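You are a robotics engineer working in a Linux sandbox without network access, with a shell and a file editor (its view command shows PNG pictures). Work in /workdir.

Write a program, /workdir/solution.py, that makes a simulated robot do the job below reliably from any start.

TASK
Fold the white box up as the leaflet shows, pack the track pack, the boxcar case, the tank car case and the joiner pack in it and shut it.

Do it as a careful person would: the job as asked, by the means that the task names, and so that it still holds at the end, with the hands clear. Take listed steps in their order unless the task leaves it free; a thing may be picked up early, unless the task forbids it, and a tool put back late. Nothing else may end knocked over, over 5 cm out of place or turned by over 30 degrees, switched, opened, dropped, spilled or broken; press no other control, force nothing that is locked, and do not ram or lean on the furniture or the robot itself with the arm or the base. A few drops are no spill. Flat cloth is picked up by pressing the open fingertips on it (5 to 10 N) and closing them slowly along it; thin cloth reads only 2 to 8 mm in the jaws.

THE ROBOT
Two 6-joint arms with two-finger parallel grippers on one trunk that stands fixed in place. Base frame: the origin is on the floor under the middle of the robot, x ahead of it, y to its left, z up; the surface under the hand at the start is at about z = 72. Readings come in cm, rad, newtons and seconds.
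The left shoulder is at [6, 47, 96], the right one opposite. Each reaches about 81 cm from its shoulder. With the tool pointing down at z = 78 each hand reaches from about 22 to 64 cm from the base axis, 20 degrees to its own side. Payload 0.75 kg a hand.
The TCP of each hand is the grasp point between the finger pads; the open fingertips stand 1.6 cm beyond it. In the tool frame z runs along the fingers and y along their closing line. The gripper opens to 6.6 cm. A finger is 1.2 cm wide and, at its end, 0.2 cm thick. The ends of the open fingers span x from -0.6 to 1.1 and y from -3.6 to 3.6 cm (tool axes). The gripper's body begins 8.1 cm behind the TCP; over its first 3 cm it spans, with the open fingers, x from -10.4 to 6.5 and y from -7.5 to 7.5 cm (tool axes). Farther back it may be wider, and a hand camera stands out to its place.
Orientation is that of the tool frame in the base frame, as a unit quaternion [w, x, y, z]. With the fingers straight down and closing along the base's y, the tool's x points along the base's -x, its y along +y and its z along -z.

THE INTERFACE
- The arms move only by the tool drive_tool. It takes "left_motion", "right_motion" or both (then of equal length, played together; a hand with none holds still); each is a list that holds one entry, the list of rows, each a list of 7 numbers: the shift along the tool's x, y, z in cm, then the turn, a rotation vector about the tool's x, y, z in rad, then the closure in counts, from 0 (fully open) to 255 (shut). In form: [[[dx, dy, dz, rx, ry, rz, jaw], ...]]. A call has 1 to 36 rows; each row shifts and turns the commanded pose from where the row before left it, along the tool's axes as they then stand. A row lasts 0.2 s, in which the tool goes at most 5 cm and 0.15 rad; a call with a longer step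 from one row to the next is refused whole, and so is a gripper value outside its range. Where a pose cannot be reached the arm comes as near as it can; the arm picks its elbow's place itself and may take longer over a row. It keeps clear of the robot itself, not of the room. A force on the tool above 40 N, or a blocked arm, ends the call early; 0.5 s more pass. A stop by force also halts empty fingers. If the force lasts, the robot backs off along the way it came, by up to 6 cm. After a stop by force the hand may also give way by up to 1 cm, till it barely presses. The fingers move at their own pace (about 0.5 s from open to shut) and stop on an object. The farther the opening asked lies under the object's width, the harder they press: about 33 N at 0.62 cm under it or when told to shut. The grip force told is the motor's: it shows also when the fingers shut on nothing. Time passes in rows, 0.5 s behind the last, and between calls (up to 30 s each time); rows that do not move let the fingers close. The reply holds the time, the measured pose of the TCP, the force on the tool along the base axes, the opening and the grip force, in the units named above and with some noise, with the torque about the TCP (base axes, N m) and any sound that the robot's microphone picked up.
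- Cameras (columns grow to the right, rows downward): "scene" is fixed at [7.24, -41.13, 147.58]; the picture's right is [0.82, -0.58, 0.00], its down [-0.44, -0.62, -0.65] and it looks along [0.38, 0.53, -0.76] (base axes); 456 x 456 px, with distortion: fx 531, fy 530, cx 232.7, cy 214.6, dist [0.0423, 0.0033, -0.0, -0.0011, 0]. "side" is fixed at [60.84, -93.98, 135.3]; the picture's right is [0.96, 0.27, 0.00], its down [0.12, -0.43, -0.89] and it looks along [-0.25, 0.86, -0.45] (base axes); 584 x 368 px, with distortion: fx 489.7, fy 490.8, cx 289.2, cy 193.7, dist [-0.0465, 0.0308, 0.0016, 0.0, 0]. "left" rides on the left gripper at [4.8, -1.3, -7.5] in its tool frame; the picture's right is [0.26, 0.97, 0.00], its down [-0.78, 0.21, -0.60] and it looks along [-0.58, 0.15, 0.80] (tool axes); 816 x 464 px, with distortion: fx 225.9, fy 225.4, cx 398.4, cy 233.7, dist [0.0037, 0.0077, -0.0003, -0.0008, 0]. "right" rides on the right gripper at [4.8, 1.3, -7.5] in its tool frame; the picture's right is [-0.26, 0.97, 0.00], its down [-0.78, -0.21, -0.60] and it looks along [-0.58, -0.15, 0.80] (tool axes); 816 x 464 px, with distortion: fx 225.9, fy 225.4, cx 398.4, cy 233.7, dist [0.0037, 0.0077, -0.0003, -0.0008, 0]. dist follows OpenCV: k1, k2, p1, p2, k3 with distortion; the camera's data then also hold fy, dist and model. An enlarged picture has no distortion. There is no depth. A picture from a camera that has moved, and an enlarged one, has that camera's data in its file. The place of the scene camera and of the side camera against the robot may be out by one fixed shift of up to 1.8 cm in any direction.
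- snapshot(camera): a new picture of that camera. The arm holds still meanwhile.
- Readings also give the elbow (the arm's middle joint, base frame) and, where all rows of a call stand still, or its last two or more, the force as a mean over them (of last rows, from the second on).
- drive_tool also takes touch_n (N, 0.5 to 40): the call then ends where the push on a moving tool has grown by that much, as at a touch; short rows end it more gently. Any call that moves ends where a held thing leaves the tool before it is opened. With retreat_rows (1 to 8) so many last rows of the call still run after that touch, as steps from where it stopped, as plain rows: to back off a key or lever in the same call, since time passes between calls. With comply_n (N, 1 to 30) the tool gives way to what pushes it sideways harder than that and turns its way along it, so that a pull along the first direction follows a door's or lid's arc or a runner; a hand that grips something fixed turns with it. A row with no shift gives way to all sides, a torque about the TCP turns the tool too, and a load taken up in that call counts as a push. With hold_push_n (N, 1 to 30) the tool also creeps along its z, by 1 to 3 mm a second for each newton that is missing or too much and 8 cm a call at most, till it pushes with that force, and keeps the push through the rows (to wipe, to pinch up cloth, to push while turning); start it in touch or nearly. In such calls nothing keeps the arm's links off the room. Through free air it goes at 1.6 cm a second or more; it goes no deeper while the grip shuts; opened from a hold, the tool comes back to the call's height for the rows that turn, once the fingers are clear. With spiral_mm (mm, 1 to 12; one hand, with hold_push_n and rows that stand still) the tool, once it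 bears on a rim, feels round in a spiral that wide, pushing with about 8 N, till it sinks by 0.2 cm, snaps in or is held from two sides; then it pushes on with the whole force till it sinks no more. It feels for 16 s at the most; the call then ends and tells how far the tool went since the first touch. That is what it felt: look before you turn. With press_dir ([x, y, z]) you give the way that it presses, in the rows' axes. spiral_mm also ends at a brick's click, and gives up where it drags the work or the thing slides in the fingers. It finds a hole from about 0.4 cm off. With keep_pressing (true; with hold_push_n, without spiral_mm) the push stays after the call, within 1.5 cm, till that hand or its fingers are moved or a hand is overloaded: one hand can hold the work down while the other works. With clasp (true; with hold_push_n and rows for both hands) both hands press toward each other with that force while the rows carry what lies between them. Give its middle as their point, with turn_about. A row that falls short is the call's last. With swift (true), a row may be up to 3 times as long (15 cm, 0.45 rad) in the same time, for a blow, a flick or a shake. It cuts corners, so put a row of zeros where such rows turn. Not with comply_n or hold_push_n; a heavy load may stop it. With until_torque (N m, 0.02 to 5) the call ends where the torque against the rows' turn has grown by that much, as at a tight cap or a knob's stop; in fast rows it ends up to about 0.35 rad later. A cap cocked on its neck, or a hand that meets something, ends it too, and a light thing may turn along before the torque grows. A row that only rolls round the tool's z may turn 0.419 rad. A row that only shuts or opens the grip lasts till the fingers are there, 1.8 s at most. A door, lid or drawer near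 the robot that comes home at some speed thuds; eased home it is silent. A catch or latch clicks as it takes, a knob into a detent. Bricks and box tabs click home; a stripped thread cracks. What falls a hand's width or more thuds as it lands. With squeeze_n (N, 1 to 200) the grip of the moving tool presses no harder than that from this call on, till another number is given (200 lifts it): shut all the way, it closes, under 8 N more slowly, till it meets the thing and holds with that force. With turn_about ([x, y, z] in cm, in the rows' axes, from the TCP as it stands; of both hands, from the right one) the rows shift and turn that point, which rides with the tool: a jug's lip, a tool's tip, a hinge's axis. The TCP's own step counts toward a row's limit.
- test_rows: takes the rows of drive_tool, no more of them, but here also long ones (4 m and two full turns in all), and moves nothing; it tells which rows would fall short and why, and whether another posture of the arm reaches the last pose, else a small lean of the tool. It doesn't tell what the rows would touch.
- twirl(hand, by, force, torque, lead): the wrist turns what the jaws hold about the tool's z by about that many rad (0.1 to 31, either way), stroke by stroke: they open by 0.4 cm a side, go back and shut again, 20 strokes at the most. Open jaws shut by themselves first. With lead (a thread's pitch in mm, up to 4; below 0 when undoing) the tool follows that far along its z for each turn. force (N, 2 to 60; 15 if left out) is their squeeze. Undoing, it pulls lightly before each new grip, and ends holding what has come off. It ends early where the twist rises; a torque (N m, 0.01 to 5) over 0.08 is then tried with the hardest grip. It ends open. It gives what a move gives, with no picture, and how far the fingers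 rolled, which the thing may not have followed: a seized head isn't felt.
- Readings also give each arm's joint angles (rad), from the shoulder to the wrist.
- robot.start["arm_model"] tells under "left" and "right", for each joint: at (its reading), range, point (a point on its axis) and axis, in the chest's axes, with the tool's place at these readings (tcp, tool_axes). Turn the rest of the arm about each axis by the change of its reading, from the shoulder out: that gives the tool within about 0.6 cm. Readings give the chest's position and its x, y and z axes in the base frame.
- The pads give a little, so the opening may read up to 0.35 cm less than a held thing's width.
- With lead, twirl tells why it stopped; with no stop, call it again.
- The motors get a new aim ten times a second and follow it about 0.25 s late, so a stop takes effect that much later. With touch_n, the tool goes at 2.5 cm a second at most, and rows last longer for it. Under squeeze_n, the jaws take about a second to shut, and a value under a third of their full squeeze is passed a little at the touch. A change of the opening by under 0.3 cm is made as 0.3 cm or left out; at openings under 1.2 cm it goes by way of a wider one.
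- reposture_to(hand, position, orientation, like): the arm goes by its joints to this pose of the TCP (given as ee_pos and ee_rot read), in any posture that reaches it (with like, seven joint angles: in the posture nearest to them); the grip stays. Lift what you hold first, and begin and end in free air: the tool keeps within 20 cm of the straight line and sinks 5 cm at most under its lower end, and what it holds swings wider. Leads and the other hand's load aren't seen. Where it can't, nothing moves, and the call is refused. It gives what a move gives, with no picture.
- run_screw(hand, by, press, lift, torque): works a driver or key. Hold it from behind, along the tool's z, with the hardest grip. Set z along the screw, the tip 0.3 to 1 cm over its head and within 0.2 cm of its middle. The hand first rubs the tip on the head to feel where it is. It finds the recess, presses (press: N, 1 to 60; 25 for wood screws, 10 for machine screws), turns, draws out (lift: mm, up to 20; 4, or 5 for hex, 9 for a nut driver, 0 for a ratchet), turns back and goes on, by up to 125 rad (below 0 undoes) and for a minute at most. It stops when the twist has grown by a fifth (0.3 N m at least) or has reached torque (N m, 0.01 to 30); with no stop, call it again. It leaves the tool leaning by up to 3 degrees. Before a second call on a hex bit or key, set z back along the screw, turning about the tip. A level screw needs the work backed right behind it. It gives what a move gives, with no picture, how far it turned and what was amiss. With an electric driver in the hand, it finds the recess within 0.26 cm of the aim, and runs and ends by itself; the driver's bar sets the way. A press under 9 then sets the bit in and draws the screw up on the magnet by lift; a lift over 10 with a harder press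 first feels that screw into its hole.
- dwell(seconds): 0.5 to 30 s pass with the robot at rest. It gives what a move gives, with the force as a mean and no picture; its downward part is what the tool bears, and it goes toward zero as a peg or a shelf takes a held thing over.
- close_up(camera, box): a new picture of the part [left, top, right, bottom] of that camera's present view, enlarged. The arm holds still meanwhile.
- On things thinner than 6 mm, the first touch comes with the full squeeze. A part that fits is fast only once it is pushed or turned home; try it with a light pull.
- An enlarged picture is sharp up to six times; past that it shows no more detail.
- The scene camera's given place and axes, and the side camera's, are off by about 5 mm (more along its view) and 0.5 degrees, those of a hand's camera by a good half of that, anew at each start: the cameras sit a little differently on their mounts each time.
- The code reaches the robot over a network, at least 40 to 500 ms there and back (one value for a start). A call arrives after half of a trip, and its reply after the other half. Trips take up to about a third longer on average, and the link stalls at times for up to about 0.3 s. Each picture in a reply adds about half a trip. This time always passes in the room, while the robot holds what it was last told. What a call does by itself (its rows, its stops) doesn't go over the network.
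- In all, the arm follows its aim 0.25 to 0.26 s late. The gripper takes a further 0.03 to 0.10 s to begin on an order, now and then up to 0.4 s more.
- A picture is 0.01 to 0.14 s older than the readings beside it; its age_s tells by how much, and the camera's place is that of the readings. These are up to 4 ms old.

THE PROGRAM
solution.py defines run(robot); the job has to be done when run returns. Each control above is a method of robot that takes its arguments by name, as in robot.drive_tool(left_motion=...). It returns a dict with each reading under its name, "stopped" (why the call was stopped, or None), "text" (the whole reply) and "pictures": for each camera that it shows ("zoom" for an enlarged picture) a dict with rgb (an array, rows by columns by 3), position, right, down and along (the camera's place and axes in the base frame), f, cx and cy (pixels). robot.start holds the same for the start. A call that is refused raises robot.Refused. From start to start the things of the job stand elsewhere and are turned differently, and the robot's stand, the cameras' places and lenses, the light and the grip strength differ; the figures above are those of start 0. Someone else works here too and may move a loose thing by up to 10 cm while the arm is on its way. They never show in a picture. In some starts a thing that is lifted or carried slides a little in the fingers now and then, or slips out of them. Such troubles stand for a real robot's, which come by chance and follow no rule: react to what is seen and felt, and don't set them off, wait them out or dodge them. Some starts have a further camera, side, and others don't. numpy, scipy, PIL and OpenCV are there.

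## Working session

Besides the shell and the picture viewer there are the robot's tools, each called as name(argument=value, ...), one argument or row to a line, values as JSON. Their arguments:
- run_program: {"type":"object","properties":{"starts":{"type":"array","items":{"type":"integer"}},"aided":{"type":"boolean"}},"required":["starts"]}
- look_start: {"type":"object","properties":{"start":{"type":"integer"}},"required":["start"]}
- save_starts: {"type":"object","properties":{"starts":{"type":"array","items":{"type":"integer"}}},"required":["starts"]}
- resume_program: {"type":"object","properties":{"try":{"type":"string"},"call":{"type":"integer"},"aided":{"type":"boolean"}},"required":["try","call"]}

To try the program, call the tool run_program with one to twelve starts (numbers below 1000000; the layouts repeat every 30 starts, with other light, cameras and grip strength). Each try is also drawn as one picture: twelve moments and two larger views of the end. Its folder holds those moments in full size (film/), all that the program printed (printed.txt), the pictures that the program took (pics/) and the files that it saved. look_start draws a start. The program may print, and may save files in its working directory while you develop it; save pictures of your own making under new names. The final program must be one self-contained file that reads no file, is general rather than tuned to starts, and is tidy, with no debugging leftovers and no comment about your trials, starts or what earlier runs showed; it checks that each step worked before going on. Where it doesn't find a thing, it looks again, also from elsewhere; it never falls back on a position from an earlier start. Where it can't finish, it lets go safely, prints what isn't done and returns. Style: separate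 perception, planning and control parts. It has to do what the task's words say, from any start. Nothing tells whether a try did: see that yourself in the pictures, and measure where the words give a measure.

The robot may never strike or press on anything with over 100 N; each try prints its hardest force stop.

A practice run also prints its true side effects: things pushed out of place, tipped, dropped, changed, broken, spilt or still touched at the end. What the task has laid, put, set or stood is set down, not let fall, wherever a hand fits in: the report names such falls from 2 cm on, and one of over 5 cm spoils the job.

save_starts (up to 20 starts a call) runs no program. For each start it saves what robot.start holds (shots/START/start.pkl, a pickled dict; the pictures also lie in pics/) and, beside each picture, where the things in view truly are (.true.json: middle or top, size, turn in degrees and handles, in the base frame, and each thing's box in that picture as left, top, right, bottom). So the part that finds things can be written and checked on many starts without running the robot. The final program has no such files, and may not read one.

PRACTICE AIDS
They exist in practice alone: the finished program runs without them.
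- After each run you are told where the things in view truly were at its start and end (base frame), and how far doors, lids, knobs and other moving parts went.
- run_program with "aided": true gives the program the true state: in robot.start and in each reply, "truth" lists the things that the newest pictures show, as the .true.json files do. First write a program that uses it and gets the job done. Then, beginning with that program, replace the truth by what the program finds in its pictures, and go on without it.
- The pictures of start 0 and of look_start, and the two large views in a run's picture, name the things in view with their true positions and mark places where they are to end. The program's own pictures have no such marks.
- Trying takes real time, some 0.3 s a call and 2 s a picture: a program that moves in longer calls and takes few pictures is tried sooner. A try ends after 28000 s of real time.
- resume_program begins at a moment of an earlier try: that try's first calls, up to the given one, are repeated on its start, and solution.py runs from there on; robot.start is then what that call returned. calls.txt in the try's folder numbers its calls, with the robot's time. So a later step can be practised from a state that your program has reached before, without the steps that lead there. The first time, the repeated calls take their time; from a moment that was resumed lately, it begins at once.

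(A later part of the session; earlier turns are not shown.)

```bash
cd /workdir; sed -n 1,420p dev/f/c_planning.py
```

```text
# ======================================================================================================================
# Planning
# ======================================================================================================================

JAW = np.array([(0.9, 0.2, 0), (-0.2, 0.2, 0), (1.7, 1.2, -3.5), (-1.4, 1.2, -3.5), (2.5, 2.3, -7), (-2.5, 2.3, -7)])
BODY = np.r_[grid([-2.4, 2.4], [-7.2, 7.2], [-10.5]), grid([-10.4, 6.5], [-2, 2], [-9.7]), [(-12, 0, -14), (6.5, 0, -13)],
             grid([-3.3, 3.3], [-3.3, 3.3], [-15, -22])]
PLACES = grid(np.arange(28, 57, 1.5), np.arange(-8, 42, 2.0), np.arange(-40, 46, 5.0))
EASY, FAIR = 2.5, 0.9
# The creases of the box as it stands open.
UPRIGHT = {**dict.fromkeys(PANELS, 90), 'back wall': 37, 'lid': 8, 'lid flap': 50}
# Where the packs are meant to lie in the box: u, v and turn.
PLAN = {'track pack': (-5.0, 0.0, 90), 'boxcar case': (-0.15, -2.35, 90), 'tank car case': (4.9, -2.35, 90),
        'joiner pack': (2.4, 4.5, 0)}


def hand_points(w):
    jaw = JAW + [0, w / 2, 0]
    return np.r_[jaw, jaw * [1, -1, 1], BODY]


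def leaning(box, lean, side=0.0):
    """Closing along v, with the fingers pointing toward +v by `lean` and toward +u by `side`."""
    return box.R @ turn(Y, -side) @ turn(X, lean) @ DOWN


def lifted(goal, height):
    return {**goal, 'p': goal['p'] + height * Z}


def backed(goal, distance):
    return {**goal, 'p': goal['p'] - distance * goal['R'][:, 2]}


def apart(hands, other):
    """Roughly how far each of a stack of hands (as points) is from another hand."""
    return np.linalg.norm(hands[..., None, :] - other, axis=-1).min((1, 2)) - 4


def crowding(goals, other):
    """By how much a hand at any of these goals comes too near to the other hand at its goal."""
    hands = np.array([goal['p'] + hand_points(goal.get('w', 0)) @ goal['R'].T for goal in [other, *goals]])
    return max(0, 0.3 - apart(hands[1:], hands[0]).min())


class Way:
    """One way for the hands to do a step. `poses` lists, arm by arm, the poses that decide whether it can be done."""

    cost, limit = 0.0, EASY

    def __init__(self, **choices):
        vars(self).update(choices)

    @classmethod
    def all(cls, **choices):
        return [cls(**dict(zip(choices, values))) for values in itertools.product(*choices.values())]


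class Drag(Way):
    """The open fingertips press on the flat blank to drag it."""

    def pose(self, box, z=0.1):
        return dict(p=box.at(0, 5, z), R=box.R @ turn(Z, self.spin) @ DOWN, w=OPEN)

    def poses(self, box):
        return [(self.arm, [self.pose(box, 6), self.pose(box)])]


class Push(Way):
    """The open fingertips stand at an edge of the board, just above the table, to push the board or to stop it."""

    @property
    def cost(self):
        return abs(self.tilt - 20) / 100

    @property
    def inward(self):
        return turn(Z, self.board.place[2] + self.edge) @ X

    def pose(self, depth=0.0, z=0.0):
        (far, wide), sideways = np.roll(self.board.size[:2], self.edge // 90) / 2, cross(Z, self.inward)
        point = self.board.place * [1, 1, 0] + (depth - far) * self.inward + self.along * (wide - 4) * sideways
        R = tool(self.flip * sideways, turn(sideways, -self.tilt) @ -Z)
        tip = JAW[:2] @ R.T
        return dict(p=point - (tip @ self.inward).max() * self.inward + (z + 0.3 - tip[:, 2].min()) * Z, R=R, w=OPEN)

    def reaches(self):
        return [self.pose(-1, 6), self.pose(-1), self.pose(self.distance)]


class Pinch(Way):
    """The jaws hold a standing side wall (`side` is 1 for the right one); `roll` lifts that side of the box."""

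    @property
    def cost(self):
        return abs(self.lean) / 60 + 0.2 * (self.arm.name == 'right')

    def pose(self, box, z=3.3, roll=0.0):
        raised = turn(box.R[:, 1], -self.side * roll)
        return dict(p=box.at(-9.1 * self.side, self.v) + raised @ box.R @ [18.2 * self.side, 0, z],
                    R=raised @ box.R @ turn(X, self.lean) @ tool(self.flip * X))

    def poses(self, box):
        return [(self.arm, [dict(self.pose(box, z), w=3.0) for z in (7.5, 3.3)])]


class Straddle(Way):
    """One fingertip holds the card down inside a crease that lies on the table; the other one bends the flap up."""

    @property
    def cost(self):
        return abs(self.along) / 20 + 0.8 * (self.arm.name == 'right')

    def aim(self, box):
        _, pivot, out, outline = PANELS[self.name]
        self.length = ((np.array(outline) - pivot) @ out).max()
        self.out = box.R @ [*out, 0]
        self.axis = cross(self.out, Z)
        self.crease = box.at(*pivot) + self.along * self.axis
        return self

    def tool(self, roll):
        return turn(self.axis, roll) @ tool(self.flip * self.out)

    def pose(self, inside, roll, span, z=0.0):
        """The inner fingertip stands `inside` the crease, the outer one `span` from it along the ray at `roll`."""
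        ray = turn(self.axis, roll) @ self.out
        return dict(p=self.crease - inside * self.out + z * Z + ray * span / 2, R=self.tool(roll))

    def release(self, inside, roll, span):
        """The jaws open to `span`, then all the way as the hand stands up and stops pressing."""
        return [dict(self.pose(inside, roll, span), w=span), dict(self.pose(inside, 1, OPEN), w=OPEN),
                dict(self.pose(inside, 1, OPEN, 0.6), F=0 * Z)]

    def poses(self, box):
        self.aim(box)
        keys = ((0.7, -3, OPEN, 7), (0.7, -3, OPEN, 0), (1.2, 16, 6, 0), (2.5, 26, 4.5, 0), (3.3, 36, 3, 0), (1.2, 46, 5.8, 0),
                (3.3, 46, 1, 0))
        return [(self.arm, [dict(self.pose(*key), w=key[2]) for key in keys])]


class Pin(Way):
    """The shut fingertips hold the flat front flap down, away from the ears on `side`."""

    @property
    def cost(self):
        return self.tilt / 100

    def pose(self, box):
        R = box.R @ turn(Z, self.toward) @ turn(Y, -self.tilt) @ DOWN
        return dict(p=box.at(-7.2 * self.side, -17.8, 0.2), R=R, w=0.0)

    def poses(self, box):
        return [(self.arm, [lifted(self.pose(box), 6), self.pose(box)])]


class Twist(Way):
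    """The jaws hold an ear from above and swing it round its crease, while the other hand pins the box."""

    def cost(self):
        return self.pin.cost + crowding([self.pose(Box(), angle) for angle in range(-30, 161, 10)], self.pin.pose(Box()))

    @property
    def name(self):
        return f"{'right' if self.side > 0 else 'left'} {'back' if self.end > 0 else 'front'} ear"

    def pose(self, box, angle, z=3.3):
        way = box.R @ [-self.side * sind(angle), self.end * cosd(angle), 0]
        return dict(p=box.at(9.1 * self.side, 8.22 * self.end, z) + 4.3 * way, R=tool(self.flip * cross(Z, way)))

    def poses(self, box):
        swing = [dict(self.pose(box, *key), w=2.5) for key in ((-33, 7.5), (-33,), (30,), (95,), (164,))]
        return [(self.arm, swing), *self.pin.poses(box)]


class Curl(Way):
    """The left hand holds the box by its right wall; the right one curls the front flap over and squeezes it home.

    Each key: the share of the way from the box's first place to its second, u and v (from the crease) and z of the
    inner fingertip, the tool's lean and side tilt, and the opening.
    """

    UNDER = (0, 5.5, -12.5, 2.0, 45, 0, 0), (0, 5.5, -9.9, 2.0, 45, 0, 0)
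    RISE = (0, 5, -9, 3, 45, 0, 0), (0.15, 4, -7.5, 4.3, 45, 0, 0), (0.4, 3, -5.5, 6.2, 45, 0, 1.5), (0.7, 1.5, -3, 7.8, 45, 0, 3)
    OVER = ((1, 0, -0.3, 8.6, 45, 0, 4.6), (1, 0, 1.4, 8.3, 45, 0, 4.6), (1, 0, 2.8, 7.3, 45, 0, 4.6),
            (1, 0, 3.5, 5.4, 40, 0.23, 4.7), (1, 0, 3.3, 3.8, 25, 0.55, 3.75), (1, 0, 2.9, 2.4, 10, 0.9, 3.05),
            (1, 0, 2.4, 1.8, 0, 1, 2.5))
    TILT = 16

    def cost(self):
        near = crowding([self.pose(Box(), key) for key in self.RISE + self.OVER], self.pinch.pose(Box()))
        return abs(self.tilt - 22) / 15 + self.pinch.cost + near

    def pose(self, box, key):
        _, u, v, z, lean, side, w = key
        R = leaning(box, lean, side * self.tilt)
        return dict(p=box.at(u, v - 8.45, z) - R[:, 1] * w / 2, R=R, w=w)

    def jaws(self, box, w, z):
        return self.pose(box, (1, 0, w - 0.08, z, 0, 1, w))

    def poses(self, box):
        if self.first:
            held = [dict(self.pinch.pose(box, 7.5), w=3.0)] + [dict(self.pinch.pose(box, roll=r), w=0.0) for r in (0, self.TILT)]
            return [(self.pinch.arm, held), (self.arm, [self.pose(box, key) for key in self.UNDER])]
        keys = [self.pose(box, key) for key in self.OVER[::2]] + [self.jaws(box, 2.5, 0.9)]
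        return [(self.pinch.arm, [dict(self.pinch.pose(box, z), w=3.0) for z in (3.3, 7.5)]), (self.arm, keys)]


class Lid(Way):
    """A way in which the left hand's shut fingertips push the lid from behind."""

    @staticmethod
    def push(box, wall, lid, clear=0.0):
        lean = np.interp(wall + lid, [30, 90, 180], [-62, -50, -25])
        return dict(p=box.but({'back wall': wall, 'lid': lid}).on('lid', 0, 27, -0.2 - clear), R=leaning(box, lean), w=0.0)

    def behind(self, box):
        """Where these fingertips come down, beyond the lid's end."""
        return dict(self.push(box, 0, 0), p=box.at(*self.BEHIND))


class Scoop(Lid):
    """The right hand pitches the box by its front wall, so that the left one gets under the lid."""

    BEHIND, PITCH = (0, 37, 4.5), 16

    @property
    def cost(self):
        return abs(self.tilt - 25) / 15

    def clamp(self, box, pitch=0.0, z=2.8):
        pitched = turn(box.R[:, 0], pitch)
        return dict(p=box.at(0, -8.5) + pitched @ box.R @ [0, 0.3, z], R=pitched @ leaning(box, 0, self.tilt))

    def poses(self, box):
        pushes = [self.behind(box)] + [self.push(box, *key) for key in ((20, 0), (55, 0), (90, 0), (90, 25))]
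        clamps = [dict(self.clamp(box, *key), w=2.5) for key in ((0, 7.5), (0, 2.8), (self.PITCH, 2.8))]
        return [(self.left, pushes), (self.right, clamps)]


class Shut(Lid):
    """The left hand lowers the lid and straddles its hinge; the right one bends the tuck flap in and presses.

    `gape` is the lid's angle above the level.
    """

    BEHIND = 0, 32, 6

    @property
    def cost(self):
        return self.tilt / 40

    def stop(self, box, v=-8.7, z=3.6):
        return dict(p=box.at(0, v, z), R=leaning(box, 50), w=0.0)

    @staticmethod
    def hinge(box, gape=20):
        shape = box.but({'back wall': 87, 'lid': 93 - gape})
        front, rear = shape.on('lid', 0, 19, -HALF_CARD), shape.on('back wall', 0, 12.05, -HALF_CARD)
        _, v, z = (front - rear) @ box.R
        return dict(p=(front + rear) / 2, R=leaning(box, -np.degrees(np.arctan2(z, -v))), w=np.hypot(v, z))

    def astride(self, box, lean, w):
        """With the front fingertip where `hinge` has it."""
        goal, R = self.hinge(box), leaning(box, lean)
        return dict(p=goal['p'] - goal['R'][:, 1] * goal['w'] / 2 + R[:, 1] * w / 2, R=R, w=w)

    def vee(self, box, gape, tuck, wall=86.3):
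        shape = box.but({'back wall': wall, 'lid': 180 - wall - gape, 'lid flap': tuck})
        top, front = shape.on('lid', 0, 27, -HALF_CARD), shape.on('lid flap', 0, 32.8, -HALF_CARD)
        _, v, z = (top - front) @ box.R
        R = box.R @ turn(X, np.degrees(np.arctan2(z, v))) @ turn(Y, -self.tilt) @ DOWN
        return dict(p=(top + front) / 2, R=R, w=np.hypot(v, z))

    def press(self, box, lean, w, sink=0.0):
        """With the upper fingertip where the last `vee` has it."""
        goal, R = self.vee(box, 11.5, 106), box.R @ turn(X, lean) @ turn(Y, -self.tilt) @ DOWN
        return dict(p=goal['p'] + goal['R'][:, 1] * goal['w'] / 2 - R[:, 1] * w / 2 - sink * Z, R=R, w=w)

    def poses(self, box):
        pushes = [self.behind(box)] + [self.push(box, *key) for key in ((20, 0), (90, 0), (90, 40), (90, 74))]
        pushes += [self.astride(box, -8, 0.0), self.astride(box, -8, OPEN), self.hinge(box)]
        touch = self.vee(box, 20, min(47, box['lid flap'] or 47))
        tucks = [self.stop(box), self.stop(box, -13.5, 10), backed(touch, 3.5), touch, self.vee(box, 11.5, 106)]
        return [(self.left, pushes), (self.right, tucks + [self.press(box, 15, 6.5, 2.3)])]


class Stow(Way):
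    """A pack is taken with the fingers leaning along its length, and set down at a spot (u, v) in the box."""

    DEPTH, CARRY = 0.8, 11.0

    @property
    def spin(self):
        return PLAN[self.name][2]

    @property
    def width(self):
        return self.pack.size[1 if self.spin else 0]

    @property
    def cost(self):
        swept = abs(self.spot[1] - np.sign(self.lean) * (4.5 * sind(abs(self.lean)) + 2) / cosd(self.lean))
        return abs(self.lean) / 100 + abs(self.roll) / 12 + 0.4 * (self.arm.name == 'left') + 9 * (swept > 7.6)

    def take(self, z=0.0, pack=None):
        (x, y, yaw), base = (pack or self.pack).place, (pack or self.pack).base
        R = turn(Z, yaw - self.spin + self.half) @ turn(Y, self.roll) @ turn(X, self.lean) @ tool(self.flip * X)
        play = 1.0 if base == FLOOR else 2.2
        return dict(p=np.array([x, y, base + self.DEPTH + z]), R=R, w=min(OPEN, self.width + play))

    def put(self, box, z=0.0):
        return dict(p=box.at(*self.spot, FLOOR + self.DEPTH + z), R=box.R @ turn(X, self.lean) @ tool(self.flip * X))

    def laid(self, box):
        return self.pack.at(box.at(*self.spot) + (box['yaw'] + self.spin) * Z, FLOOR)

    def reaches(self):
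        return [self.take(z) for z in (0, 3, 6, self.CARRY)]

    def poses(self, box):
        return [(self.arm, [dict(self.put(box, z), w=self.width + 0.6) for z in (self.CARRY, 5, 0)])]


class Rake(Way):
    """The fingertips press on a pack's top to draw it to where it is easier to take."""

    @property
    def cost(self):
        return self.tilt / 100

    def pose(self, z=0.0):
        p = np.r_[self.pack.place[:2], self.pack.top + z]
        return dict(p=p, R=turn(Z, heading(p - self.arm.kin.shoulder)) @ turn(Y, -self.tilt) @ DOWN, w=1.0)

    def reaches(self):
        return [self.pose(z) for z in (0.5, 5)]


def footprint(pack, box):
    """The middle and the half size of the upright rectangle round a pack, in the box's frame."""
    points = box.local(pack.outline())[:, :2]
    return (points.max(0) + points.min(0)) / 2, np.ptp(points, axis=0) / 2


def leeway(middle, half):
    """How far such a rectangle keeps from where the wings, the tuck flap and the back ears need room."""
    return (np.array([8.2, 7.7]) - half - np.abs(middle - [0, 0.3])).min(-1)


def planned(name):
    """The rectangle that a pack is meant to take up."""
    *middle, spin = PLAN[name]
    return np.array(middle), PACKS[name].size[[1, 0] if spin else [0, 1]] / 2


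def stray(name, pack, box):
    """How far a pack's rectangle differs from the planned one."""
    return np.abs(np.subtract(footprint(pack, box), planned(name))).sum()


def layout(packed, box):
    """Spots for the packs that are not in the box yet, near to the planned ones, and the least gap that they leave."""
    names = [name for name in PACKS if name not in packed]
    middles, halves = np.array([planned(name) for name in names]).reshape(-1, 2, 2).swapaxes(0, 1)
    spots, chance = middles, np.random.default_rng(0)
    for spread in 5, 3, 1.5, 0.8, 0.4, 0.2, 0.1:
        tries = np.r_[[spots], spots + spread * chance.normal(size=(20000, *spots.shape))]
        others, gaps = [footprint(pack, box) for pack in packed.values()], [np.full(len(tries), EASY)]
        for middle, half in zip(np.swapaxes(tries, 0, 1), halves):
            gaps += [leeway(middle, half), *((np.abs(middle - m) - half - h).max(-1) for m, h in others)]
            others.append((middle, half))
        strain = np.maximum(1.1 - np.array(gaps), 0)
        best = np.argmin((strain ** 2).sum(0) + 0.02 * np.linalg.norm(tries - middles, axis=2).sum(1))
        spots = tries[best]
    return dict(zip(names, spots)), np.array(gaps)[:, best].min()


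class Room:
    """What stands around the work: the table's edge, the wall, the leaflet, the board, the packs and the robot's deck."""

    def __init__(self, edge, wall, leaflet):
        self.edge, self.wall, self.leaflet, self.slabs = edge, wall, Box(*leaflet), {}

    def packed(self):
        return {name: slab for name, slab in self.slabs.items() if slab.base == FLOOR}

    def unpacked(self):
        return [name for name in PACKS if name not in self.packed()]

    def gaps(self, points, ignore=()):
        """Roughly how far each point is from the nearest of these things, but for the packs in the box."""
        x, y, z = np.moveaxis(points, -1, 0)
        a, b, _ = np.moveaxis(self.leaflet.local(points), -1, 0)
        deck = np.maximum(x - 18, z - 11.7)
        gaps = [np.where((z < 5.8) & (x > 9), np.maximum(deck, 1), deck), self.wall - y,
                np.maximum(np.maximum(0.45 * z - 0.9 * a, np.abs(b) - 21), z - 26.5)]
        gaps += [np.maximum(slab.outside(points), 2 * (z - slab.top))
                 for name, slab in self.slabs.items() if name not in ignore and slab.base != FLOOR]
        return np.min(gaps, 0)

    def ease(self, arm, p, R, w, ignore=()):
        """How much room an arm has in each of a stack of poses: cm, or tenths of a rad at its joints. And the joints."""
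        q = arm.kin.inverse(p, R)
        ease = np.minimum(np.minimum(10 * arm.kin.margin(q), 1.3 * arm.kin.slack(q)), EASY)
        fine = ease > -0.5
        points = p[fine][:, None] + hand_points(w) @ np.swapaxes(R[fine], 1, 2)
        footing = np.where(points[..., 2] < 0.5, points[..., 0] - self.edge, EASY)
        ease[fine] = np.minimum(ease[fine], np.minimum(self.gaps(points, ignore), footing).min(1, initial=EASY))
        return ease, q

    def rate(self, way, places, paths, ignore=()):
        """How well a way would do with the frame of its paths at each of these places."""
        ratings = np.full(len(places), EASY if way.cost < EASY else -1)
        spins = Rotation.from_euler('z', places[:, 2:], degrees=True).as_matrix()
        for arm, goals in paths:
            last = np.full((len(places), 6), np.nan)
```

```bash
cd /workdir; sed -n 420,743p dev/f/c_planning.py
```

```text
            last = np.full((len(places), 6), np.nan)
            for goal in goals:
                live = np.flatnonzero(ratings > -0.5)
                p = spins[live] @ goal['p'] + places[live] * [1, 1, 0]
                ease, q = self.ease(arm, p, spins[live] @ goal['R'], goal['w'], ignore)
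                ratings[live] = np.minimum(ratings[live], np.where((np.abs(q - last[live]) > 2.3).any(1), -1, ease))
                last[live] = q
        return np.minimum(np.where(ratings > 0, ratings * (1 - way.cost / EASY), ratings - way.cost), way.limit)

    def fitness(self, way, box, places=None):
        """How well a way would do with the box at each of these places, or where it is."""
        ratings = self.rate(way, box.place[None] if places is None else places, way.poses(box.moved((0, 0, 0))))
        return ratings[0] if places is None else ratings

    def holding(self, box):
        """This room with the open box among the things that stand in it."""
        room = copy.copy(self)
        room.slabs = {**self.slabs, 'box': Slab((18.6, 17.2, 5.3), place=box.place),
                      'lid': Slab((18, 18, 17), place=box.at(0, 19) + box['yaw'] * Z)}
        return room

    def access(self, way, moves=np.zeros((1, 3))):
        """How well a way can get at its pack, after each of these shifts and turns of it."""
        middle = way.pack.place * [1, 1, 0]
        goals = [{**goal, 'p': goal['p'] - middle} for goal in way.reaches()]
        ignore = self.slabs if way.pack.base == FLOOR else ['board', way.name]
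        return self.rate(way, middle + moves, [(way.arm, goals)], ignore)

    def finger_room(self, way, box):
        """How far the open fingers keep from the walls and from the other packs, as they take a pack in the box."""
        goal = way.take()
        points = goal['p'] + hand_points(goal['w']) @ goal['R'].T
        points = points[points[:, 2] < 5.3]
        gaps = [pack.outside(points[points[:, 2] < pack.top]).min()
                for name, pack in self.packed().items() if name != way.name]
        return min([leeway(box.local(points)[:, :2], 0).min() + 0.6, *gaps])

    def gains(self, stows, moves):
        """How well the best of the stows could take its pack after each move, less a little for the move's length."""
        ratings = np.max([self.access(stow, moves) for stow in stows], 0, initial=-1)
        return np.minimum(ratings, 1.5) - np.linalg.norm(moves[:, :2], axis=1) / 40

    def relaying(self, grasps, stows):
        """How well a pack can be laid elsewhere for one of the stows to take it, by which grasp, and the pack there."""
        name, pack = grasps[0].name, grasps[0].pack
        places = grid(np.arange(22, 64, 1.5), np.arange(-24, 26, 1.5), [0])
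        places = around(pack.place[2] * Z, (0, 0, 180), (1, 1, 22.5))[:, None] + places
        places = places.reshape(-1, 3)
        rims = placed(pack.rim()[::3], places) * [1, 1, 0]
        beside = self.slabs['board'].outside(rims)
        on_board = beside.max(1) < -0.8
        on_table = (beside.min(1) > 1.5) & (rims[..., 0].min(1) > self.edge + 2)
        fine = np.flatnonzero((on_board | on_table) & (self.gaps(rims, [name, 'board']).min(1) > 2))
        gains = self.gains(stows, places[fine] - pack.place)
        fine, gains = fine[gains > 0], gains[gains > 0]
        if not len(fine):
            return 0.0, None, None
        merit = np.minimum(gains, [self.access(grasp, places[fine] - pack.place) for grasp in grasps])
        way, best = np.unravel_index((merit + 0.1 * gains).argmax(), merit.shape)
        return merit[way, best], grasps[way], pack.at(places[fine[best]], BOARD.top * on_board[fine[best]])

    def raking(self, rakes, stows):
        """How well a pack can be drawn to where one of the stows takes it, by which rake, and the pack there."""
        name, pack, shifts = rakes[0].name, rakes[0].pack, around(0, (15, 15, 0), (1.5, 1.5, 1))
        lengths, ends = np.linalg.norm(shifts, axis=1), pack.place * [1, 1, 0] + shifts
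        none, ignore = lengths.argmin(), [name, 'board'] if pack.base > 0 else [name]
        start, *later = (self.gaps(pack.outline() * [1, 1, 0] + t * shifts[:, None], ignore).min(1)
                         for t in np.linspace(0, 1, 7))
        footing = -self.slabs['board'].outside(ends) - 2 if pack.base > 0 else ends[:, 0] - self.edge - 6
        free = (np.min(later, 0) > np.minimum(start, 0.6) - 0.1) & (footing > min(0, footing[none])) & (lengths > 2.5)
        reaches = np.array([self.access(way, shifts) for way in rakes])
        reaches, gains = np.minimum(reaches, reaches[:, none, None]), self.gains(stows, shifts)
        merit = np.where(free, np.minimum(gains, 2 * reaches), 0)
        way, best = np.unravel_index((merit + 0.1 * gains * (merit > 0)).argmax(), merit.shape)
        return merit[way, best], rakes[way], pack.at(pack.place + shifts[best], pack.base)

    def push(self, ways, direction, point):
        """Of the ways to push the board, an easy one in about this direction and near to this point."""
        ways = [way for way in ways if way.inward @ unit(direction) > 0.5]
        merits = [min(1, self.rate(way, np.zeros((1, 3)), [(way.arm, way.reaches())], self.slabs)[0])
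                  * (way.inward @ direction) / np.linalg.norm(way.pose()['p'] - point + 4 * Z) for way in ways]
        if max(merits) < 0:
            raise Trouble('no hand can reach the board')
        return ways[np.argmax(merits)]

    def ample(self, needs, box):
        """Whether there is a place for the box that meets the needs with ease."""
        places = PLACES[self.space(box, PLACES) > 1.5]
        for ways in needs:
            places = places[self.best(ways, box, places) > 1.5] if len(places) else places
        return len(places) > 0

    def best(self, ways, box, places=None):
        return np.max([self.fitness(way, box, places) for way in ways], 0)

    def choose(self, ways, box):
        ratings = [self.fitness(way, box) for way in ways]
        if max(ratings, default=-1) < 0:
            raise Trouble('no hand can reach the work')
        return ways[np.argmax(ratings)]

    def space(self, box, places):
        """How much room the box itself has at each place."""
        points = border(box.moved((0, 0, 0)))[::3]
        return np.minimum(self.gaps(placed(points, places)).min(1), places[:, 0] - self.edge - 4)

    def standing(self, needs, box):
        """How well the needs (each a list of ways to choose from) are met with the box where it is."""
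        return min(self.space(box, box.place[None])[0] + 1, *(self.best(ways, box) for ways in needs))

    def prospects(self, box, needs, movers, places):
        """Those of the places that meet the needs, and how well, counting the move to each of them."""
        if isinstance(movers[0], Drag):
            places = np.unique(places * [1, 1, 0] + box['yaw'] * Z, axis=0)
        ratings = self.space(box, places) + 1
        for ways in needs:
            ratings = np.minimum(ratings, self.best(ways, box, places))
            places, ratings = places[ratings > 0], ratings[ratings > 0]
            if not len(places):
                return places, ratings
        reaches = [np.minimum(self.fitness(way, box), self.fitness(way, box, places)) for way in movers]
        cramp = max(0, 1.5 - self.space(box, box.place[None])[0])
        spaces = [self.space(box, places + (box.place - places) * t) + cramp * t + 0.4 * (t > 0)
                  for t in (0, 0.25, 0.5, 0.75)]
        return places, np.min([ratings, 2 * np.max(reaches, 0), *spaces], 0)

    def site(self, box, needs, movers, wishes=(), near=None, staying=0.4):
        """Where the box should be to meet the needs, and if it can the wishes too."""
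        places, ratings = self.prospects(box, needs, movers, PLACES)
        if len(places) and ratings.max() < 1.5:
            finer = [around(place, (1, 1.5, 2.5), (0.5, 0.5, 2.5)) for place in places[np.argsort(-ratings)[:6]]]
            places, ratings = self.prospects(box, needs, movers, np.concatenate([places, *finer]))
        places, ratings = np.r_[[box.place], places], np.r_[self.standing(needs, box), ratings]
        if ratings.max() <= 0:
            raise Trouble('there is no room for the next step')
        distances = np.linalg.norm((places - (box.place if near is None else near)) * [1, 1, 0.3], axis=1)
        merit = np.minimum(ratings, 2) - distances / 40
        merit[0] += staying * min(1, 1.5 * ratings[0])
        for wish in filter(None, wishes):
            merit += 0.4 * (ratings > 1.2) * (self.best(wish, box, places) > FAIR)
        return places[np.argmax(np.where(ratings > 0, merit, -np.inf))]


def overhead(hands, box, gap):
    """Whether each of a stack of hands (as points) keeps `gap` above whatever of the box is near it."""
    tall = border(box)[::3]
    tall = tall[tall[:, 2] > hands[..., 2].min() - gap]
    near = np.linalg.norm(hands[..., None, :2] - tall[:, :2], axis=-1) < 7
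    return ~(near & (hands[..., None, 2] < tall[:, 2] + gap)).any((1, 2))


def route(room, box, arm, goal, other):
    """Goals that lead the hand up, across by its joints and down to the goal, clear of the room, box and other hand."""
    w, middle = goal.get('w', arm.w), np.array([35, 28 if arm.name == 'left' else -24])

    def above(p, R, height, inward):
        for extra in (0, 2, 4, 7, 11):
            point = np.r_[p[:2] + inward * (middle - p[:2]), max(p[2], height)] + extra * unit(arm.kin.shoulder - p)
            q = arm.kin.inverse(point, R)
            if arm.kin.margin(q) > -0.02:
                return [dict(q=q, w=w)]
        return []

    def clearance(stops):
        path = [a['q'] + (b['q'] - a['q']) * t for a, b in zip(stops, stops[1:]) for t in np.linspace(0, 1, 9)]
        hands = np.array([p + hand_points(max(w, arm.w)) @ R.T for p, R in map(arm.kin.forward, path)])
        gap = min(room.gaps(hands).min(), hands[..., 2].min() - 3, apart(hands, other).min(), 1.5)
        return gap - 2 * (not overhead(hands, box, 1.5).all())

    ends, options = ((arm.p, arm.R), (goal['p'], goal['R'])), []
    for height, inward in (7, 0), (10, 0), (15, 0), (12, 0.4), (22, 0), (22, 0.4), (22, 0.8), (29, 0.4), (29, 0.8):
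        stops = above(*ends[0], height, 0) + above(*ends[1], height, 0)
        if len(stops) == 2:
            stops[1:1] = [stop for end in ends if inward for stop in above(*end, height, inward)]
            options.append((clearance(stops) - 0.01 * len(options), stops))
            if options[-1][0] > 1.2:
                break
    if not options:
        raise Trouble(f'the {arm.name} hand finds no way to {np.round(goal["p"])}')
    first, *rest = max(options, key=lambda option: option[0])[1]
    return [dict(p=arm.kin.forward(first['q'])[0], F=0 * Z), *rest, goal]


class Lookouts:
    """Poses from which an arm can look at the table."""

    def __init__(self, arm, room):
        p = grid(np.arange(24, 63, 6.0), np.arange(-34, 56, 6.0), (9.5, 16, 23, 30))
        bearings = Rotation.from_euler('z', np.arctan2(*(p - arm.kin.shoulder).T[1::-1])[:, None]).as_matrix()
        stances = [turn(Z, swing) @ turn(Y, -tilt) @ DOWN @ turn(Z, spin) for spin in range(-150, 151, 50)
                   for tilt, swing in ((0, 0), (25, 0), (25, 55), (25, -55), (45, 0), (45, 35), (45, -35))]
        p, R = np.tile(p, (len(stances), 1)), np.concatenate([bearings @ stance for stance in stances])
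        ease, q = room.ease(arm, p, R, OPEN)
        hands = p[:, None] + hand_points(OPEN) @ np.swapaxes(R, 1, 2)
        fine = (ease > 2) & (hands[..., 2].min(1) > 7.5) & (np.abs(q[:, 3]) < 1.3)
        self.arm, self.p, self.R, self.q, self.hands = arm, p[fine], R[fine], q[fine], hands[fine]

    def sights(self, points, sample):
        """From each pose: the lines of sight to these points, and which of them a view like `sample` would show."""
        position, axes = self.arm.eye.seat
        lines = (points - (self.p + self.R @ position)[:, None]).astype(np.float32)
        pixels = sample.project(lines @ (self.R @ axes).astype(np.float32), (np.float32(0), np.eye(3, dtype=np.float32)))
        inner = np.pad(~sample.fingers[12:-12, 12:-12], 12)
        return lines, sample.pick(inner, pixels)

    def seconds(self, q):
        change = np.abs(self.q - q)
        return np.maximum(3 * change[:, :3].sum(1), change[:, 3:].sum(1))

    def pick(self, merit, box, taken):
        """The best pose that keeps off the box and off the other hand."""
        for k in np.argsort(-merit)[:600]:
            if overhead(self.hands[k:k + 1], box, 2.5)[0] and apart(self.hands[k:k + 1], taken)[0] > 8:
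                return k
        raise Trouble(f'the {self.arm.name} hand has nowhere to look from')

    def goals(self, picks):
        return [dict(p=self.p[k], R=self.R[k], w=OPEN) for k in picks]

    def varied(self, box, sample, count):
        """Views of the flat blank in postures as unlike as can be."""
        _, seen = self.sights(placed(flat_outline()[0][::3], box.place[None])[0], sample)
        counts = seen.sum(1) * (self.p[:, 2] < 25)
        fine = np.flatnonzero(counts >= min(24, np.percentile(counts, 92)))
        q = self.q[fine] * [2, 2, 2, 1, 1, 0.6]
        picks = [np.linalg.norm(q - q.mean(0), axis=1).argmin()]
        while len(picks) < count:
            picks.append(np.linalg.norm(q[:, None] - q[picks], axis=2).min(1).argmax())
        rest, order = list(fine[picks]), []
        while rest:
            order.append(rest.pop(self.seconds(self.q[order[-1]] if order else self.arm.q)[rest].argmin()))
        return self.goals(order)

    def telling(self, box, names, sample, taken, earlier):
        """Two more overviews that tell most about the box's place and the named creases, for the way that they take."""
        use = np.flatnonzero((RIM | family(['wall top', 'lid'])) & ~buried(box))[::4]
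        points, R = border(box)[use], frames(box)[0][BORDER_PANEL[use]]
        outs = np.einsum('nij,nj->ni', R, BORDER_OUT[use])
        nudges = {'x': 0.1, 'y': 0.1, 'yaw': 0.5, **dict.fromkeys(names, 1.5)}
        motions = np.array([border(box.but({key: box[key] + size}))[use] - points for key, size in nudges.items()], np.float32)
        lines, seen = self.sights(points, sample)
        ranges, planes = np.linalg.norm(lines, axis=2), np.cross(lines, np.cross(outs, R[..., 2]).astype(np.float32))
        level = (np.abs(R[:, 2, 2]) > 0.6) & ((lines * R[..., 2]).sum(2) * np.sign(R[:, 2, 2]) < -0.4 * ranges)
        seen &= (ranges > 17) & (level | RIM[use] & ((lines * outs).sum(2) < -0.45 * ranges))
        gains = seen / np.hypot(ranges / 300, 0.1) / (np.linalg.norm(planes, axis=2) + 0.3 * ranges)
        J = np.einsum('cni,kni->ckn', planes * gains[..., None], motions)
        facts, known, picks = J @ np.swapaxes(J, 1, 2), np.eye(len(nudges)), []
        overview = 6 * (seen * np.minimum(1, 35 / ranges)).mean(1)
        for _ in range(2):
            merit = overview + np.linalg.slogdet(known + facts)[1] * 3 / len(nudges)
            merit -= 0.3 * self.seconds(self.q[picks[-1]] if picks else self.arm.q)
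            for p in [*earlier, *self.p[picks]]:
                merit[np.linalg.norm(self.p - p, axis=1) < 10] = -np.inf
            picks.append(self.pick(merit, box, taken))
            known = known + facts[picks[-1]]
        return self.goals(picks)

    def over(self, points, box, sample, taken, count):
        """Steep views of as many of these points as can be had, from places apart."""
        lines, seen = self.sights(points, sample)
        ranges, picks = np.linalg.norm(lines, axis=2), []
        worth = seen * (-lines[..., 2] / ranges) * np.minimum(1, 28 / ranges)
        need = np.ones(len(points))
        for _ in range(count):
            merit = worth @ need / len(points) - 0.015 * self.seconds(self.q[picks[-1]] if picks else self.arm.q)
            for k in picks:
                merit[np.linalg.norm(self.p - self.p[k], axis=1) < 10] = -np.inf
            picks.append(self.pick(merit, box, taken))
            need = need * (1 - 0.6 * worth[picks[-1]])
        return self.goals(picks)


class Repertoire:
    """All the ways to choose from, step by step."""

    def __init__(self, left, right):
        self.left, self.right, self.arms = left, right, (left, right)

    def movers(self, box):
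        sides = [side for side, name in ((1, 'right side'), (-1, 'left side')) if box[name] > 70]
        if not sides:
            return Drag.all(arm=self.arms, spin=(0, 90, 180, 270))
        if box['back wall'] + box['lid'] > 70:
            return Pinch.all(arm=self.arms, side=sides, v=[-4], lean=(25, 40), flip=(1, -1))
        return Pinch.all(arm=self.arms, side=sides, v=(-4, 4), lean=(0, -25, 25), flip=(1, -1))

    def straddles(self, name):
        span = 5 if name == 'lid flap' else 3
        return Straddle.all(arm=self.arms, name=[name], along=(0, -span, span), flip=(1, -1))

    def twists(self, side, end):
        pins = Pin.all(arm=[self.right], side=[side], toward=(45, 70) if side > 0 else (60, 85, 110, 130), tilt=(20, 35, 48))
        return Twist.all(arm=[self.left], side=[side], end=[end], flip=(1, -1), pin=pins)

    def curls(self, first, pinches=None):
        pinches = pinches or Pinch.all(arm=[self.left], side=[1], v=(3, 5), lean=[0], flip=(1, -1))
        return Curl.all(arm=[self.right], first=[first], pinch=pinches, tilt=(22,) if first else (22, 30))

    def scoops(self):
        return Scoop.all(left=[self.left], right=[self.right], tilt=(25, 35))

    def shuts(self):
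        return Shut.all(left=[self.left], right=[self.right], tilt=(0, 12, 24))

    @staticmethod
    def pushes(arm, board, distance):
        return Push.all(arm=[arm], board=[board], distance=[distance], edge=(0, 90, 180, 270),
                        along=np.linspace(-1, 1, 9), tilt=(0, 15, 30, 45), flip=(1, -1))

    def stows(self, name, pack, spot):
        return Stow.all(arm=self.arms, name=[name], pack=[pack], spot=[spot], lean=(0, 15, -15, 30, -30),
                        flip=(1, -1), half=(0, 180), roll=(0, 8, -8))

    def puts(self, name, pack, spot):
        return [way for way in self.stows(name, pack, spot) if not way.roll]

    def loading(self):
        """What is needed of the place where the box is packed and then shut."""
        return [self.shuts(), *(self.puts(name, pack, PLAN[name][:2])[::2] for name, pack in PACKS.items())]

    def rakes(self, name, pack):
        return Rake.all(arm=self.arms, name=[name], pack=[pack], tilt=(0, 15, 30, 45))
```

```bash
cd /workdir; sed -n 305,425p dev/f/e_job.py; cat dev/f/d_control.py
```

```text
            arm.bear(10, 28)
            arm.go(*folds, STILL, STILL, squeeze_n=200)
            self.rig.wait(hold)
            arm.go(*folds[::-2])
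            top = limit
        back = [roll for roll in steps(tilt, start, 5) if roll + lead(roll) > self.springback(top) + 12] or [tilt]
        arm.go(dict(F=0.5 * arm.F), *map(gripping, back), *way.release(inside, back[-1], span(back[-1]) + 0.7))
        return self.springback(top)

    def unhand(self, way):
        """After a stop, frees the jaws from a flap without pulling at it."""
        arm, roll = way.arm, self.stance(way)[1]
        inner = arm.pose()[0] - turn(way.axis, roll) @ way.out * arm.width / 2
        inside, z = way.out @ (way.crease - inner), max(inner[2], 0) + 0.25
        opening = [dict(way.pose(inside, roll, w, z), w=w) for w in steps(arm.width, OPEN, 0.5)]
        arm.go(dict(way.pose(inside, roll, arm.width, z), F=0 * Z), *opening, way.pose(inside, 2, OPEN, z),
               way.pose(inside, 2, OPEN, z + 2))

    def raise_flap(self, name, least, limit, hold=0, then=()):
        """Bends a flap again and again, till it stays up at `least` or more. The flaps in `then` come next."""
        for _ in range(14):
            rest = self.box[name]
            if rest >= least:
                return
            way = self.arrange(self.ways.straddles(name), wishes=[self.ways.straddles(later) for later in then])
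            self.park(self.other(way.arm))
            self.approach(way.arm, dict(way.aim(self.box).pose(1, 0, OPEN, 7), w=OPEN))
            way.aim(self.box)
            self.expect({}, {name: FLAPS[name]})
            try:
                if rest < 4.5:
                    expected = 6 * any(self.lift_edge(way) for _ in range(2))
                else:
                    expected = self.rock(way, rest, limit + (least + 5 - rest) * (rest > 78), hold)
            except Trouble:
                self.unhand(way)
                raise
            ears = [{ear: (-45, 12)} for ear in PANELS if PANELS[ear][0] == name and expected > 70]
            self.expect({name: expected}, {name: (max(-3, rest - 15), expected + 24)}, *ears)
            self.observe(way.arm)
        raise Trouble(f'the {name} does not stay up')


class Folding(Creasing):
    """Folds the ears in and the front wall over them."""

    def twist(self, way, top):
        """Swings an ear to `top` and keeps it there a while, with the box pinned to the table."""
        arm, pin, rest = way.arm, way.pin, self.box[way.name]
        self.approach(arm, dict(way.pose(self.box, rest, 7.5), w=3.0))
        box = self.box
        arm.settle()
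        arm.go(way.pose(box, rest), step=1)
        self.travel(pin.arm, lifted(pin.pose(box), 1.5))
        pin.arm.settle()
        pin.arm.go(dict(pin.pose(box), F=-10 * Z), step=0.7)
        self.expect({way.name: 90}, {way.name: FLAPS[way.name]})
        arm.go(dict(w=0), STILL, squeeze_n=200)
        arm.go(*[way.pose(box, angle) for angle in steps(rest, top, 7.5)], STILL, STILL, swing=0.14)
        self.rig.wait(4)
        arm.go(*[way.pose(box, angle) for angle in steps(top, 92, 7.5)], dict(w=2.5), STILL, way.pose(box, 92, 7.5),
               swing=0.14)
        pin.arm.go(dict(F=0 * Z), lifted(pin.pose(box), 5))
        self.park(pin.arm)

    def fold_ears(self):
        ears = [self.ways.twists(side, end) for side in (1, -1) for end in (-1, 1)]
        for k, ways in enumerate(ears):
            tries = 0
            while not 85 - self.attempt < (rest := self.box[ways[0].name]) < 99 + self.attempt:
                if (tries := tries + 1) > 3:
                    raise Trouble(f'the {ways[0].name} does not stay in')
                self.park(self.right)
                way = self.arrange(ways, wishes=ears[k + 1:k + 3])
                self.twist(way, 80 if rest > 95 else 154 + 4 * tries)
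                self.observe(way.arm)

    def latch(self, way, box):
        """Squeezes the doubled wall and drags its inner half down, till both tabs have clicked into their slots."""
        arm = way.arm
        arm.settle(3)
        for w, z in (1.8, 1.6), (1.3, 1.3), (0.95, 1.0), (0.6, 0.7):
            arm.go(way.jaws(box, w, z), STILL, STILL, step=0.3)
        arm.go(dict(w=0), STILL, STILL)
        for squeeze in 12, 20, 200, 12, 20, 200:
            arm.go(dict(w=1.0), STILL, way.jaws(box, 1.0, 2.0), STILL, STILL, step=0.5)
            arm.go(dict(w=0), STILL, STILL, squeeze_n=squeeze)
            arm.go(dict(p=arm.p - Z, F=-15 * Z), STILL, STILL, dict(F=0 * Z), step=0.3)
            if self.rig.clicks >= 2:
                return

    def latched(self):
        """Whether the front wall stands, and its tabs were heard or it has been pressed home time and again."""
        return self.box['front wall'] > 80 and (self.rig.clicks >= 2 or self.attempt >= 3)

    def fold_front(self):
        if self.latched():
            return
        shut = {'front wall': 90, 'wall top': 90, 'inner wall': 90}
        end = self.room.site(self.box.but(shut), [self.ways.curls(False)], self.ways.movers(self.box))
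        pinch = self.room.choose(self.ways.curls(False), self.box.moved(end)).pinch
        self.arrange(self.ways.curls(True, [pinch]), near=end)
        way = self.room.choose(self.ways.curls(False, [pinch]), self.box.moved(end))
        self.park(self.right)
        self.pinch(pinch)
        start = self.box
        self.left.go(pinch.pose(start, roll=way.TILT), STILL, STILL, step=1, swing=0.05)
        self.left.settle()
        self.travel(self.right, way.pose(start, way.UNDER[0]))
        self.right.settle()
        self.right.go(way.pose(start, way.UNDER[1]), STILL, STILL, step=0.7)
        self.right.settle()
        path = [(start.moved(start.place + (end - start.place) * key[0]), key) for key in way.RISE + way.OVER]
        self.box = start.moved(end)
        self.expect(shut, {'front wall': (0, 105)}, {'wall top': (0, 105), 'inner wall': (0, 105)})
        self.rig.play(*[{self.left: pinch.pose(box), self.right: way.pose(box, key)} for box, key in path],
                      STILL, STILL, step=0.7, swing=0.06)
        self.latch(way, self.box)
        if self.rig.clicks >= 2:
            self.expect({}, {'front wall': (30, 105)})
        self.right.let_go(9)
# ======================================================================================================================
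# Control
# ======================================================================================================================

FRICTION = np.array([4.5, 10, 7, 3, 3, 5]) * 1e-3
STIFFNESS = np.array([80.0, 270, 240, 30, 80, 20])
STILL = {}


class Arm:
    """Moves one hand through goals, making up for joint offsets, sag, friction and give.

    A goal is a dict with any of: p and R (pose) or q (joint angles), w (opening), F (force to exert).
    """

    def __init__(self, rig, name):
        self.rig, self.name = rig, name
        self.nominal = Kinematics(rig.reply['arm_model'][name], np.round(rig.reply['chest position']) - TABLE)
        self.eye = Eye(self.nominal, rig.reply['pictures'][name], *self.reading())
        self.w, self.adrift = OPEN, True
        self.sync()

    @property
    def kin(self):
        return self.eye.kin

    def reading(self):
        R = Rotation.from_quat(np.roll(self.rig.reply[self.name + '_ee_rot'], -1)).as_matrix()
        return np.array(self.rig.reply[self.name + '_ee_pos']) - TABLE + TIP * R[:, 2], R

    def joints(self):
        return self.nominal.inverse(*self.reading())

    def pose(self):
        return self.kin.forward(self.joints())

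    @property
    def width(self):
        return self.rig.reply[self.name + '_grip_width']

    def sync(self):
        """Takes the measured pose as the one aimed at, as the robot does after a stop."""
        self.q, self.command = self.joints(), self.reading()
        self.p, self.R = self.pose()
        self.F, self.lead, self.bias = np.zeros(3), np.zeros(6), np.zeros(6)

    def anchor(self):
        """Rises a little with an absolute command, from which the rows' steps count."""
        self.sync()
        q = self.solve(self.p + Z, self.R)
        tip, R = self.aim(q, self.F)
        self.rig.call('reposture_to', hand=self.name, position=(tip - TIP * R[:, 2] + TABLE).tolist(),
                      orientation=np.roll(Rotation.from_matrix(R).as_quat(), 1).tolist(),
                      like=list(self.rig.reply[self.name + '_joint angles']))
        self.q, self.p, self.command, self.adrift = q, self.p + Z, (tip, R), False

    def solve(self, p, R):
        q = self.kin.inverse(p, R)
        if self.kin.margin(q) < -0.03:
            raise Trouble(f'the {self.name} hand cannot reach {np.round(p, 1)}')
        return q

    def aim(self, q, force):
        """The pose to command so that the joints truly come to `q` while the fingertips exert `force`."""
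        p, R, points, axes = self.kin.chain(q)
        upper, fore, hand = unit(points[2] - points[1]), unit(points[3] - points[2]), R[:, 2]
        levers = np.array([0 * hand, 18 * upper + 6 * fore + 3 * hand, 11 * fore + hand, 7 * hand, 6 * hand, 0 * hand])
        sag = (np.cross(levers, -Z) * axes).sum(1) * 1e-3
        give = np.cross(axes, p - points) @ force / 100 / STIFFNESS
        return self.nominal.forward(q - sag + give + self.lead + self.bias)

    def row_count(self, goal, step, swing):
        if 'q' in goal:
            change = np.abs(goal['q'] - self.q)
            return max(change[:3].sum() * 60 / step, change[3:].sum() / swing / 1.5)
        return max(np.linalg.norm(goal.get('p', self.p) - self.p) / step,
                   np.linalg.norm(rotvec(self.R.T @ goal.get('R', self.R))) / swing,
                   np.linalg.norm(goal.get('F', self.F) - self.F) / 10)

    def aims(self, goal, count):
        """The commanded poses and openings that lead to a goal in `count` even steps."""
        p, R = self.kin.forward(goal['q']) if 'q' in goal else (goal.get('p', self.p), goal.get('R', self.R))
        w, force, twist = goal.get('w', self.w), goal.get('F', self.F), rotvec(self.R.T @ R)
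        start, aims = self.q, []
        for t in np.arange(1, count + 1) / count:
            if 'q' in goal:
                q = start + (goal['q'] - start) * t
            else:
                q = self.solve(self.p + (p - self.p) * t, self.R @ rotation(twist * t))
            if np.abs(q - self.q).max() > 1:
                raise Trouble(f'the {self.name} wrist would have to flip')
            self.lead, self.q = np.clip(self.lead + 3 * (q - self.q), -FRICTION, FRICTION), q
            aims.append((*self.aim(q, self.F + (force - self.F) * t), self.w + (w - self.w) * t))
        self.p, self.R, self.w, self.F = p, R, w, force
        return aims

    def encode(self, aims):
        rows = []
        for p, R, w in aims:
            (p0, R0), self.command = self.command, (p, R)
            shift = R0.T @ (p - TIP * R[:, 2] - p0 + TIP * R0[:, 2])
            rows.append(np.r_[shift, rotvec(R0.T @ R), np.clip(255 * (1 - w / OPEN), 0, 255)].tolist())
        return [rows]

    def go(self, *goals, **options):
        self.rig.play(*[{self: goal} for goal in goals], **options)

    def settle(self, rounds=2, tolerance=0.1):
        """Works off what the joints' friction has left of the way."""
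        for _ in range(rounds):
            if np.linalg.norm(self.pose()[0] - self.p) < tolerance:
                return
            error = self.q - self.joints()
            lead = np.sign(error) * FRICTION
            off = np.abs(error) > 1e-3 * np.array([1, 1, 1, 2, 2, 4])
            gain = np.where(np.abs(lead - self.lead) < 0.5 * FRICTION, 0.9, 0.4)
            self.bias, self.lead = self.bias + off * gain * error, np.where(off, lead, self.lead)
            self.go(STILL)

    def bear(self, low, high):
        """Changes the downward push, if it has to, so that it reads between `low` and `high`."""
        felt = self.rig.reply[self.name + '_force'][2]
        if not low <= felt <= high:
            self.go(dict(F=self.F + (felt - np.clip(felt, low + 2, high - 2)) * Z))

    def land(self, goal, push):
        """Comes down on something and presses on it."""
        self.go(lifted(goal, 1.4), STILL)
        self.settle()
        self.go(dict(goal, F=-push * Z), step=0.7)

    def let_go(self, distance, w=2.5):
        self.go(dict(w=w), STILL, dict(p=self.p - distance * self.R[:, 2], F=0 * Z), step=1.5)

    def travel(self, goals):
        self.bias = np.zeros(6)
        self.go(*goals, STILL, STILL, step=4, swing=0.13)

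    def hand(self):
        return self.p + hand_points(self.w) @ self.R.T

    def look(self):
        return View(self.rig.call('snapshot', camera=self.name)['pictures'][self.name], self.eye, self.width)


class Rig:
    """Both arms, and the line to the robot."""

    def __init__(self, robot):
        self.robot, self.reply = robot, robot.start
        self.left, self.right = self.arms = Arm(self, 'left'), Arm(self, 'right')
        self.clicks = 0

    def call(self, name, **arguments):
        try:
            reply = getattr(self.robot, name)(**arguments)
        except self.robot.Refused as refusal:
            raise Trouble(str(refusal)) from None
        if 't' in reply:
            self.reply = reply
            self.clicks += ''.join(re.findall('heard.*', reply['text'])).count('click')
        return reply

    def wait(self, seconds):
        self.call('dwell', seconds=seconds)

    def play(self, *stages, step=3.0, swing=0.1, **options):
        """Plays stages, each a dict of arm to goal, with at most `step` cm and `swing` rad a row."""
        aims = {arm: [] for arm in self.arms if any(arm in stage for stage in stages)}
        before = {arm: dict(vars(arm)) for arm in aims}
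        try:
            for stage in stages:
                count = max(1, *(int(np.ceil(arm.row_count(stage.get(arm, STILL), step, swing) - 1e-6)) for arm in aims))
                for arm in aims:
                    aims[arm] += arm.aims(stage.get(arm, STILL), count)
        except Trouble:
            for arm in aims:
                vars(arm).update(before[arm])
            raise
        self.send(aims, options)

    def send(self, aims, options):
        while any(aims.values()):
            aims = self.split(aims)
            reply = self.call('drive_tool', **{arm.name + '_motion': arm.encode(aims[arm][:36]) for arm in aims},
                              **options)
            done = 36
            if reply['stopped'] and 'left the tool' in reply['stopped']:
                done = min(int(re.search(r'row (\d+)', reply['stopped'])[1]), max(map(len, aims.values())) - 1)
                for arm in self.arms:
                    arm.command = arm.reading()
            elif reply['stopped'] or 'out of reach' in reply['text']:
                for arm in self.arms:
                    arm.sync()
                    arm.adrift = True
                raise Trouble(reply['stopped'] or 'a pose was out of reach')
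            aims = {arm: rest[done:] for arm, rest in aims.items()}

    @staticmethod
    def split(aims):
        """Cuts steps that are too long for one row."""
        rows, last = {arm: [] for arm in aims}, {arm: arm.command for arm in aims}
        for targets in zip(*aims.values()):
            moves = {arm: (p - last[arm][0], rotvec(last[arm][1].T @ R), w) for arm, (p, R, w) in zip(aims, targets)}
            count = 1 + int(max(max(np.linalg.norm(d) / 4.6, np.linalg.norm(r) / 0.145) for d, r, _ in moves.values()))
            for arm, (shift, twist, w) in moves.items():
                p, R = last[arm]
                rows[arm] += [(p + shift * t, R @ rotation(twist * t), w) for t in np.arange(1, count + 1) / count]
                last[arm] = rows[arm][-1][:2]
        return rows
```

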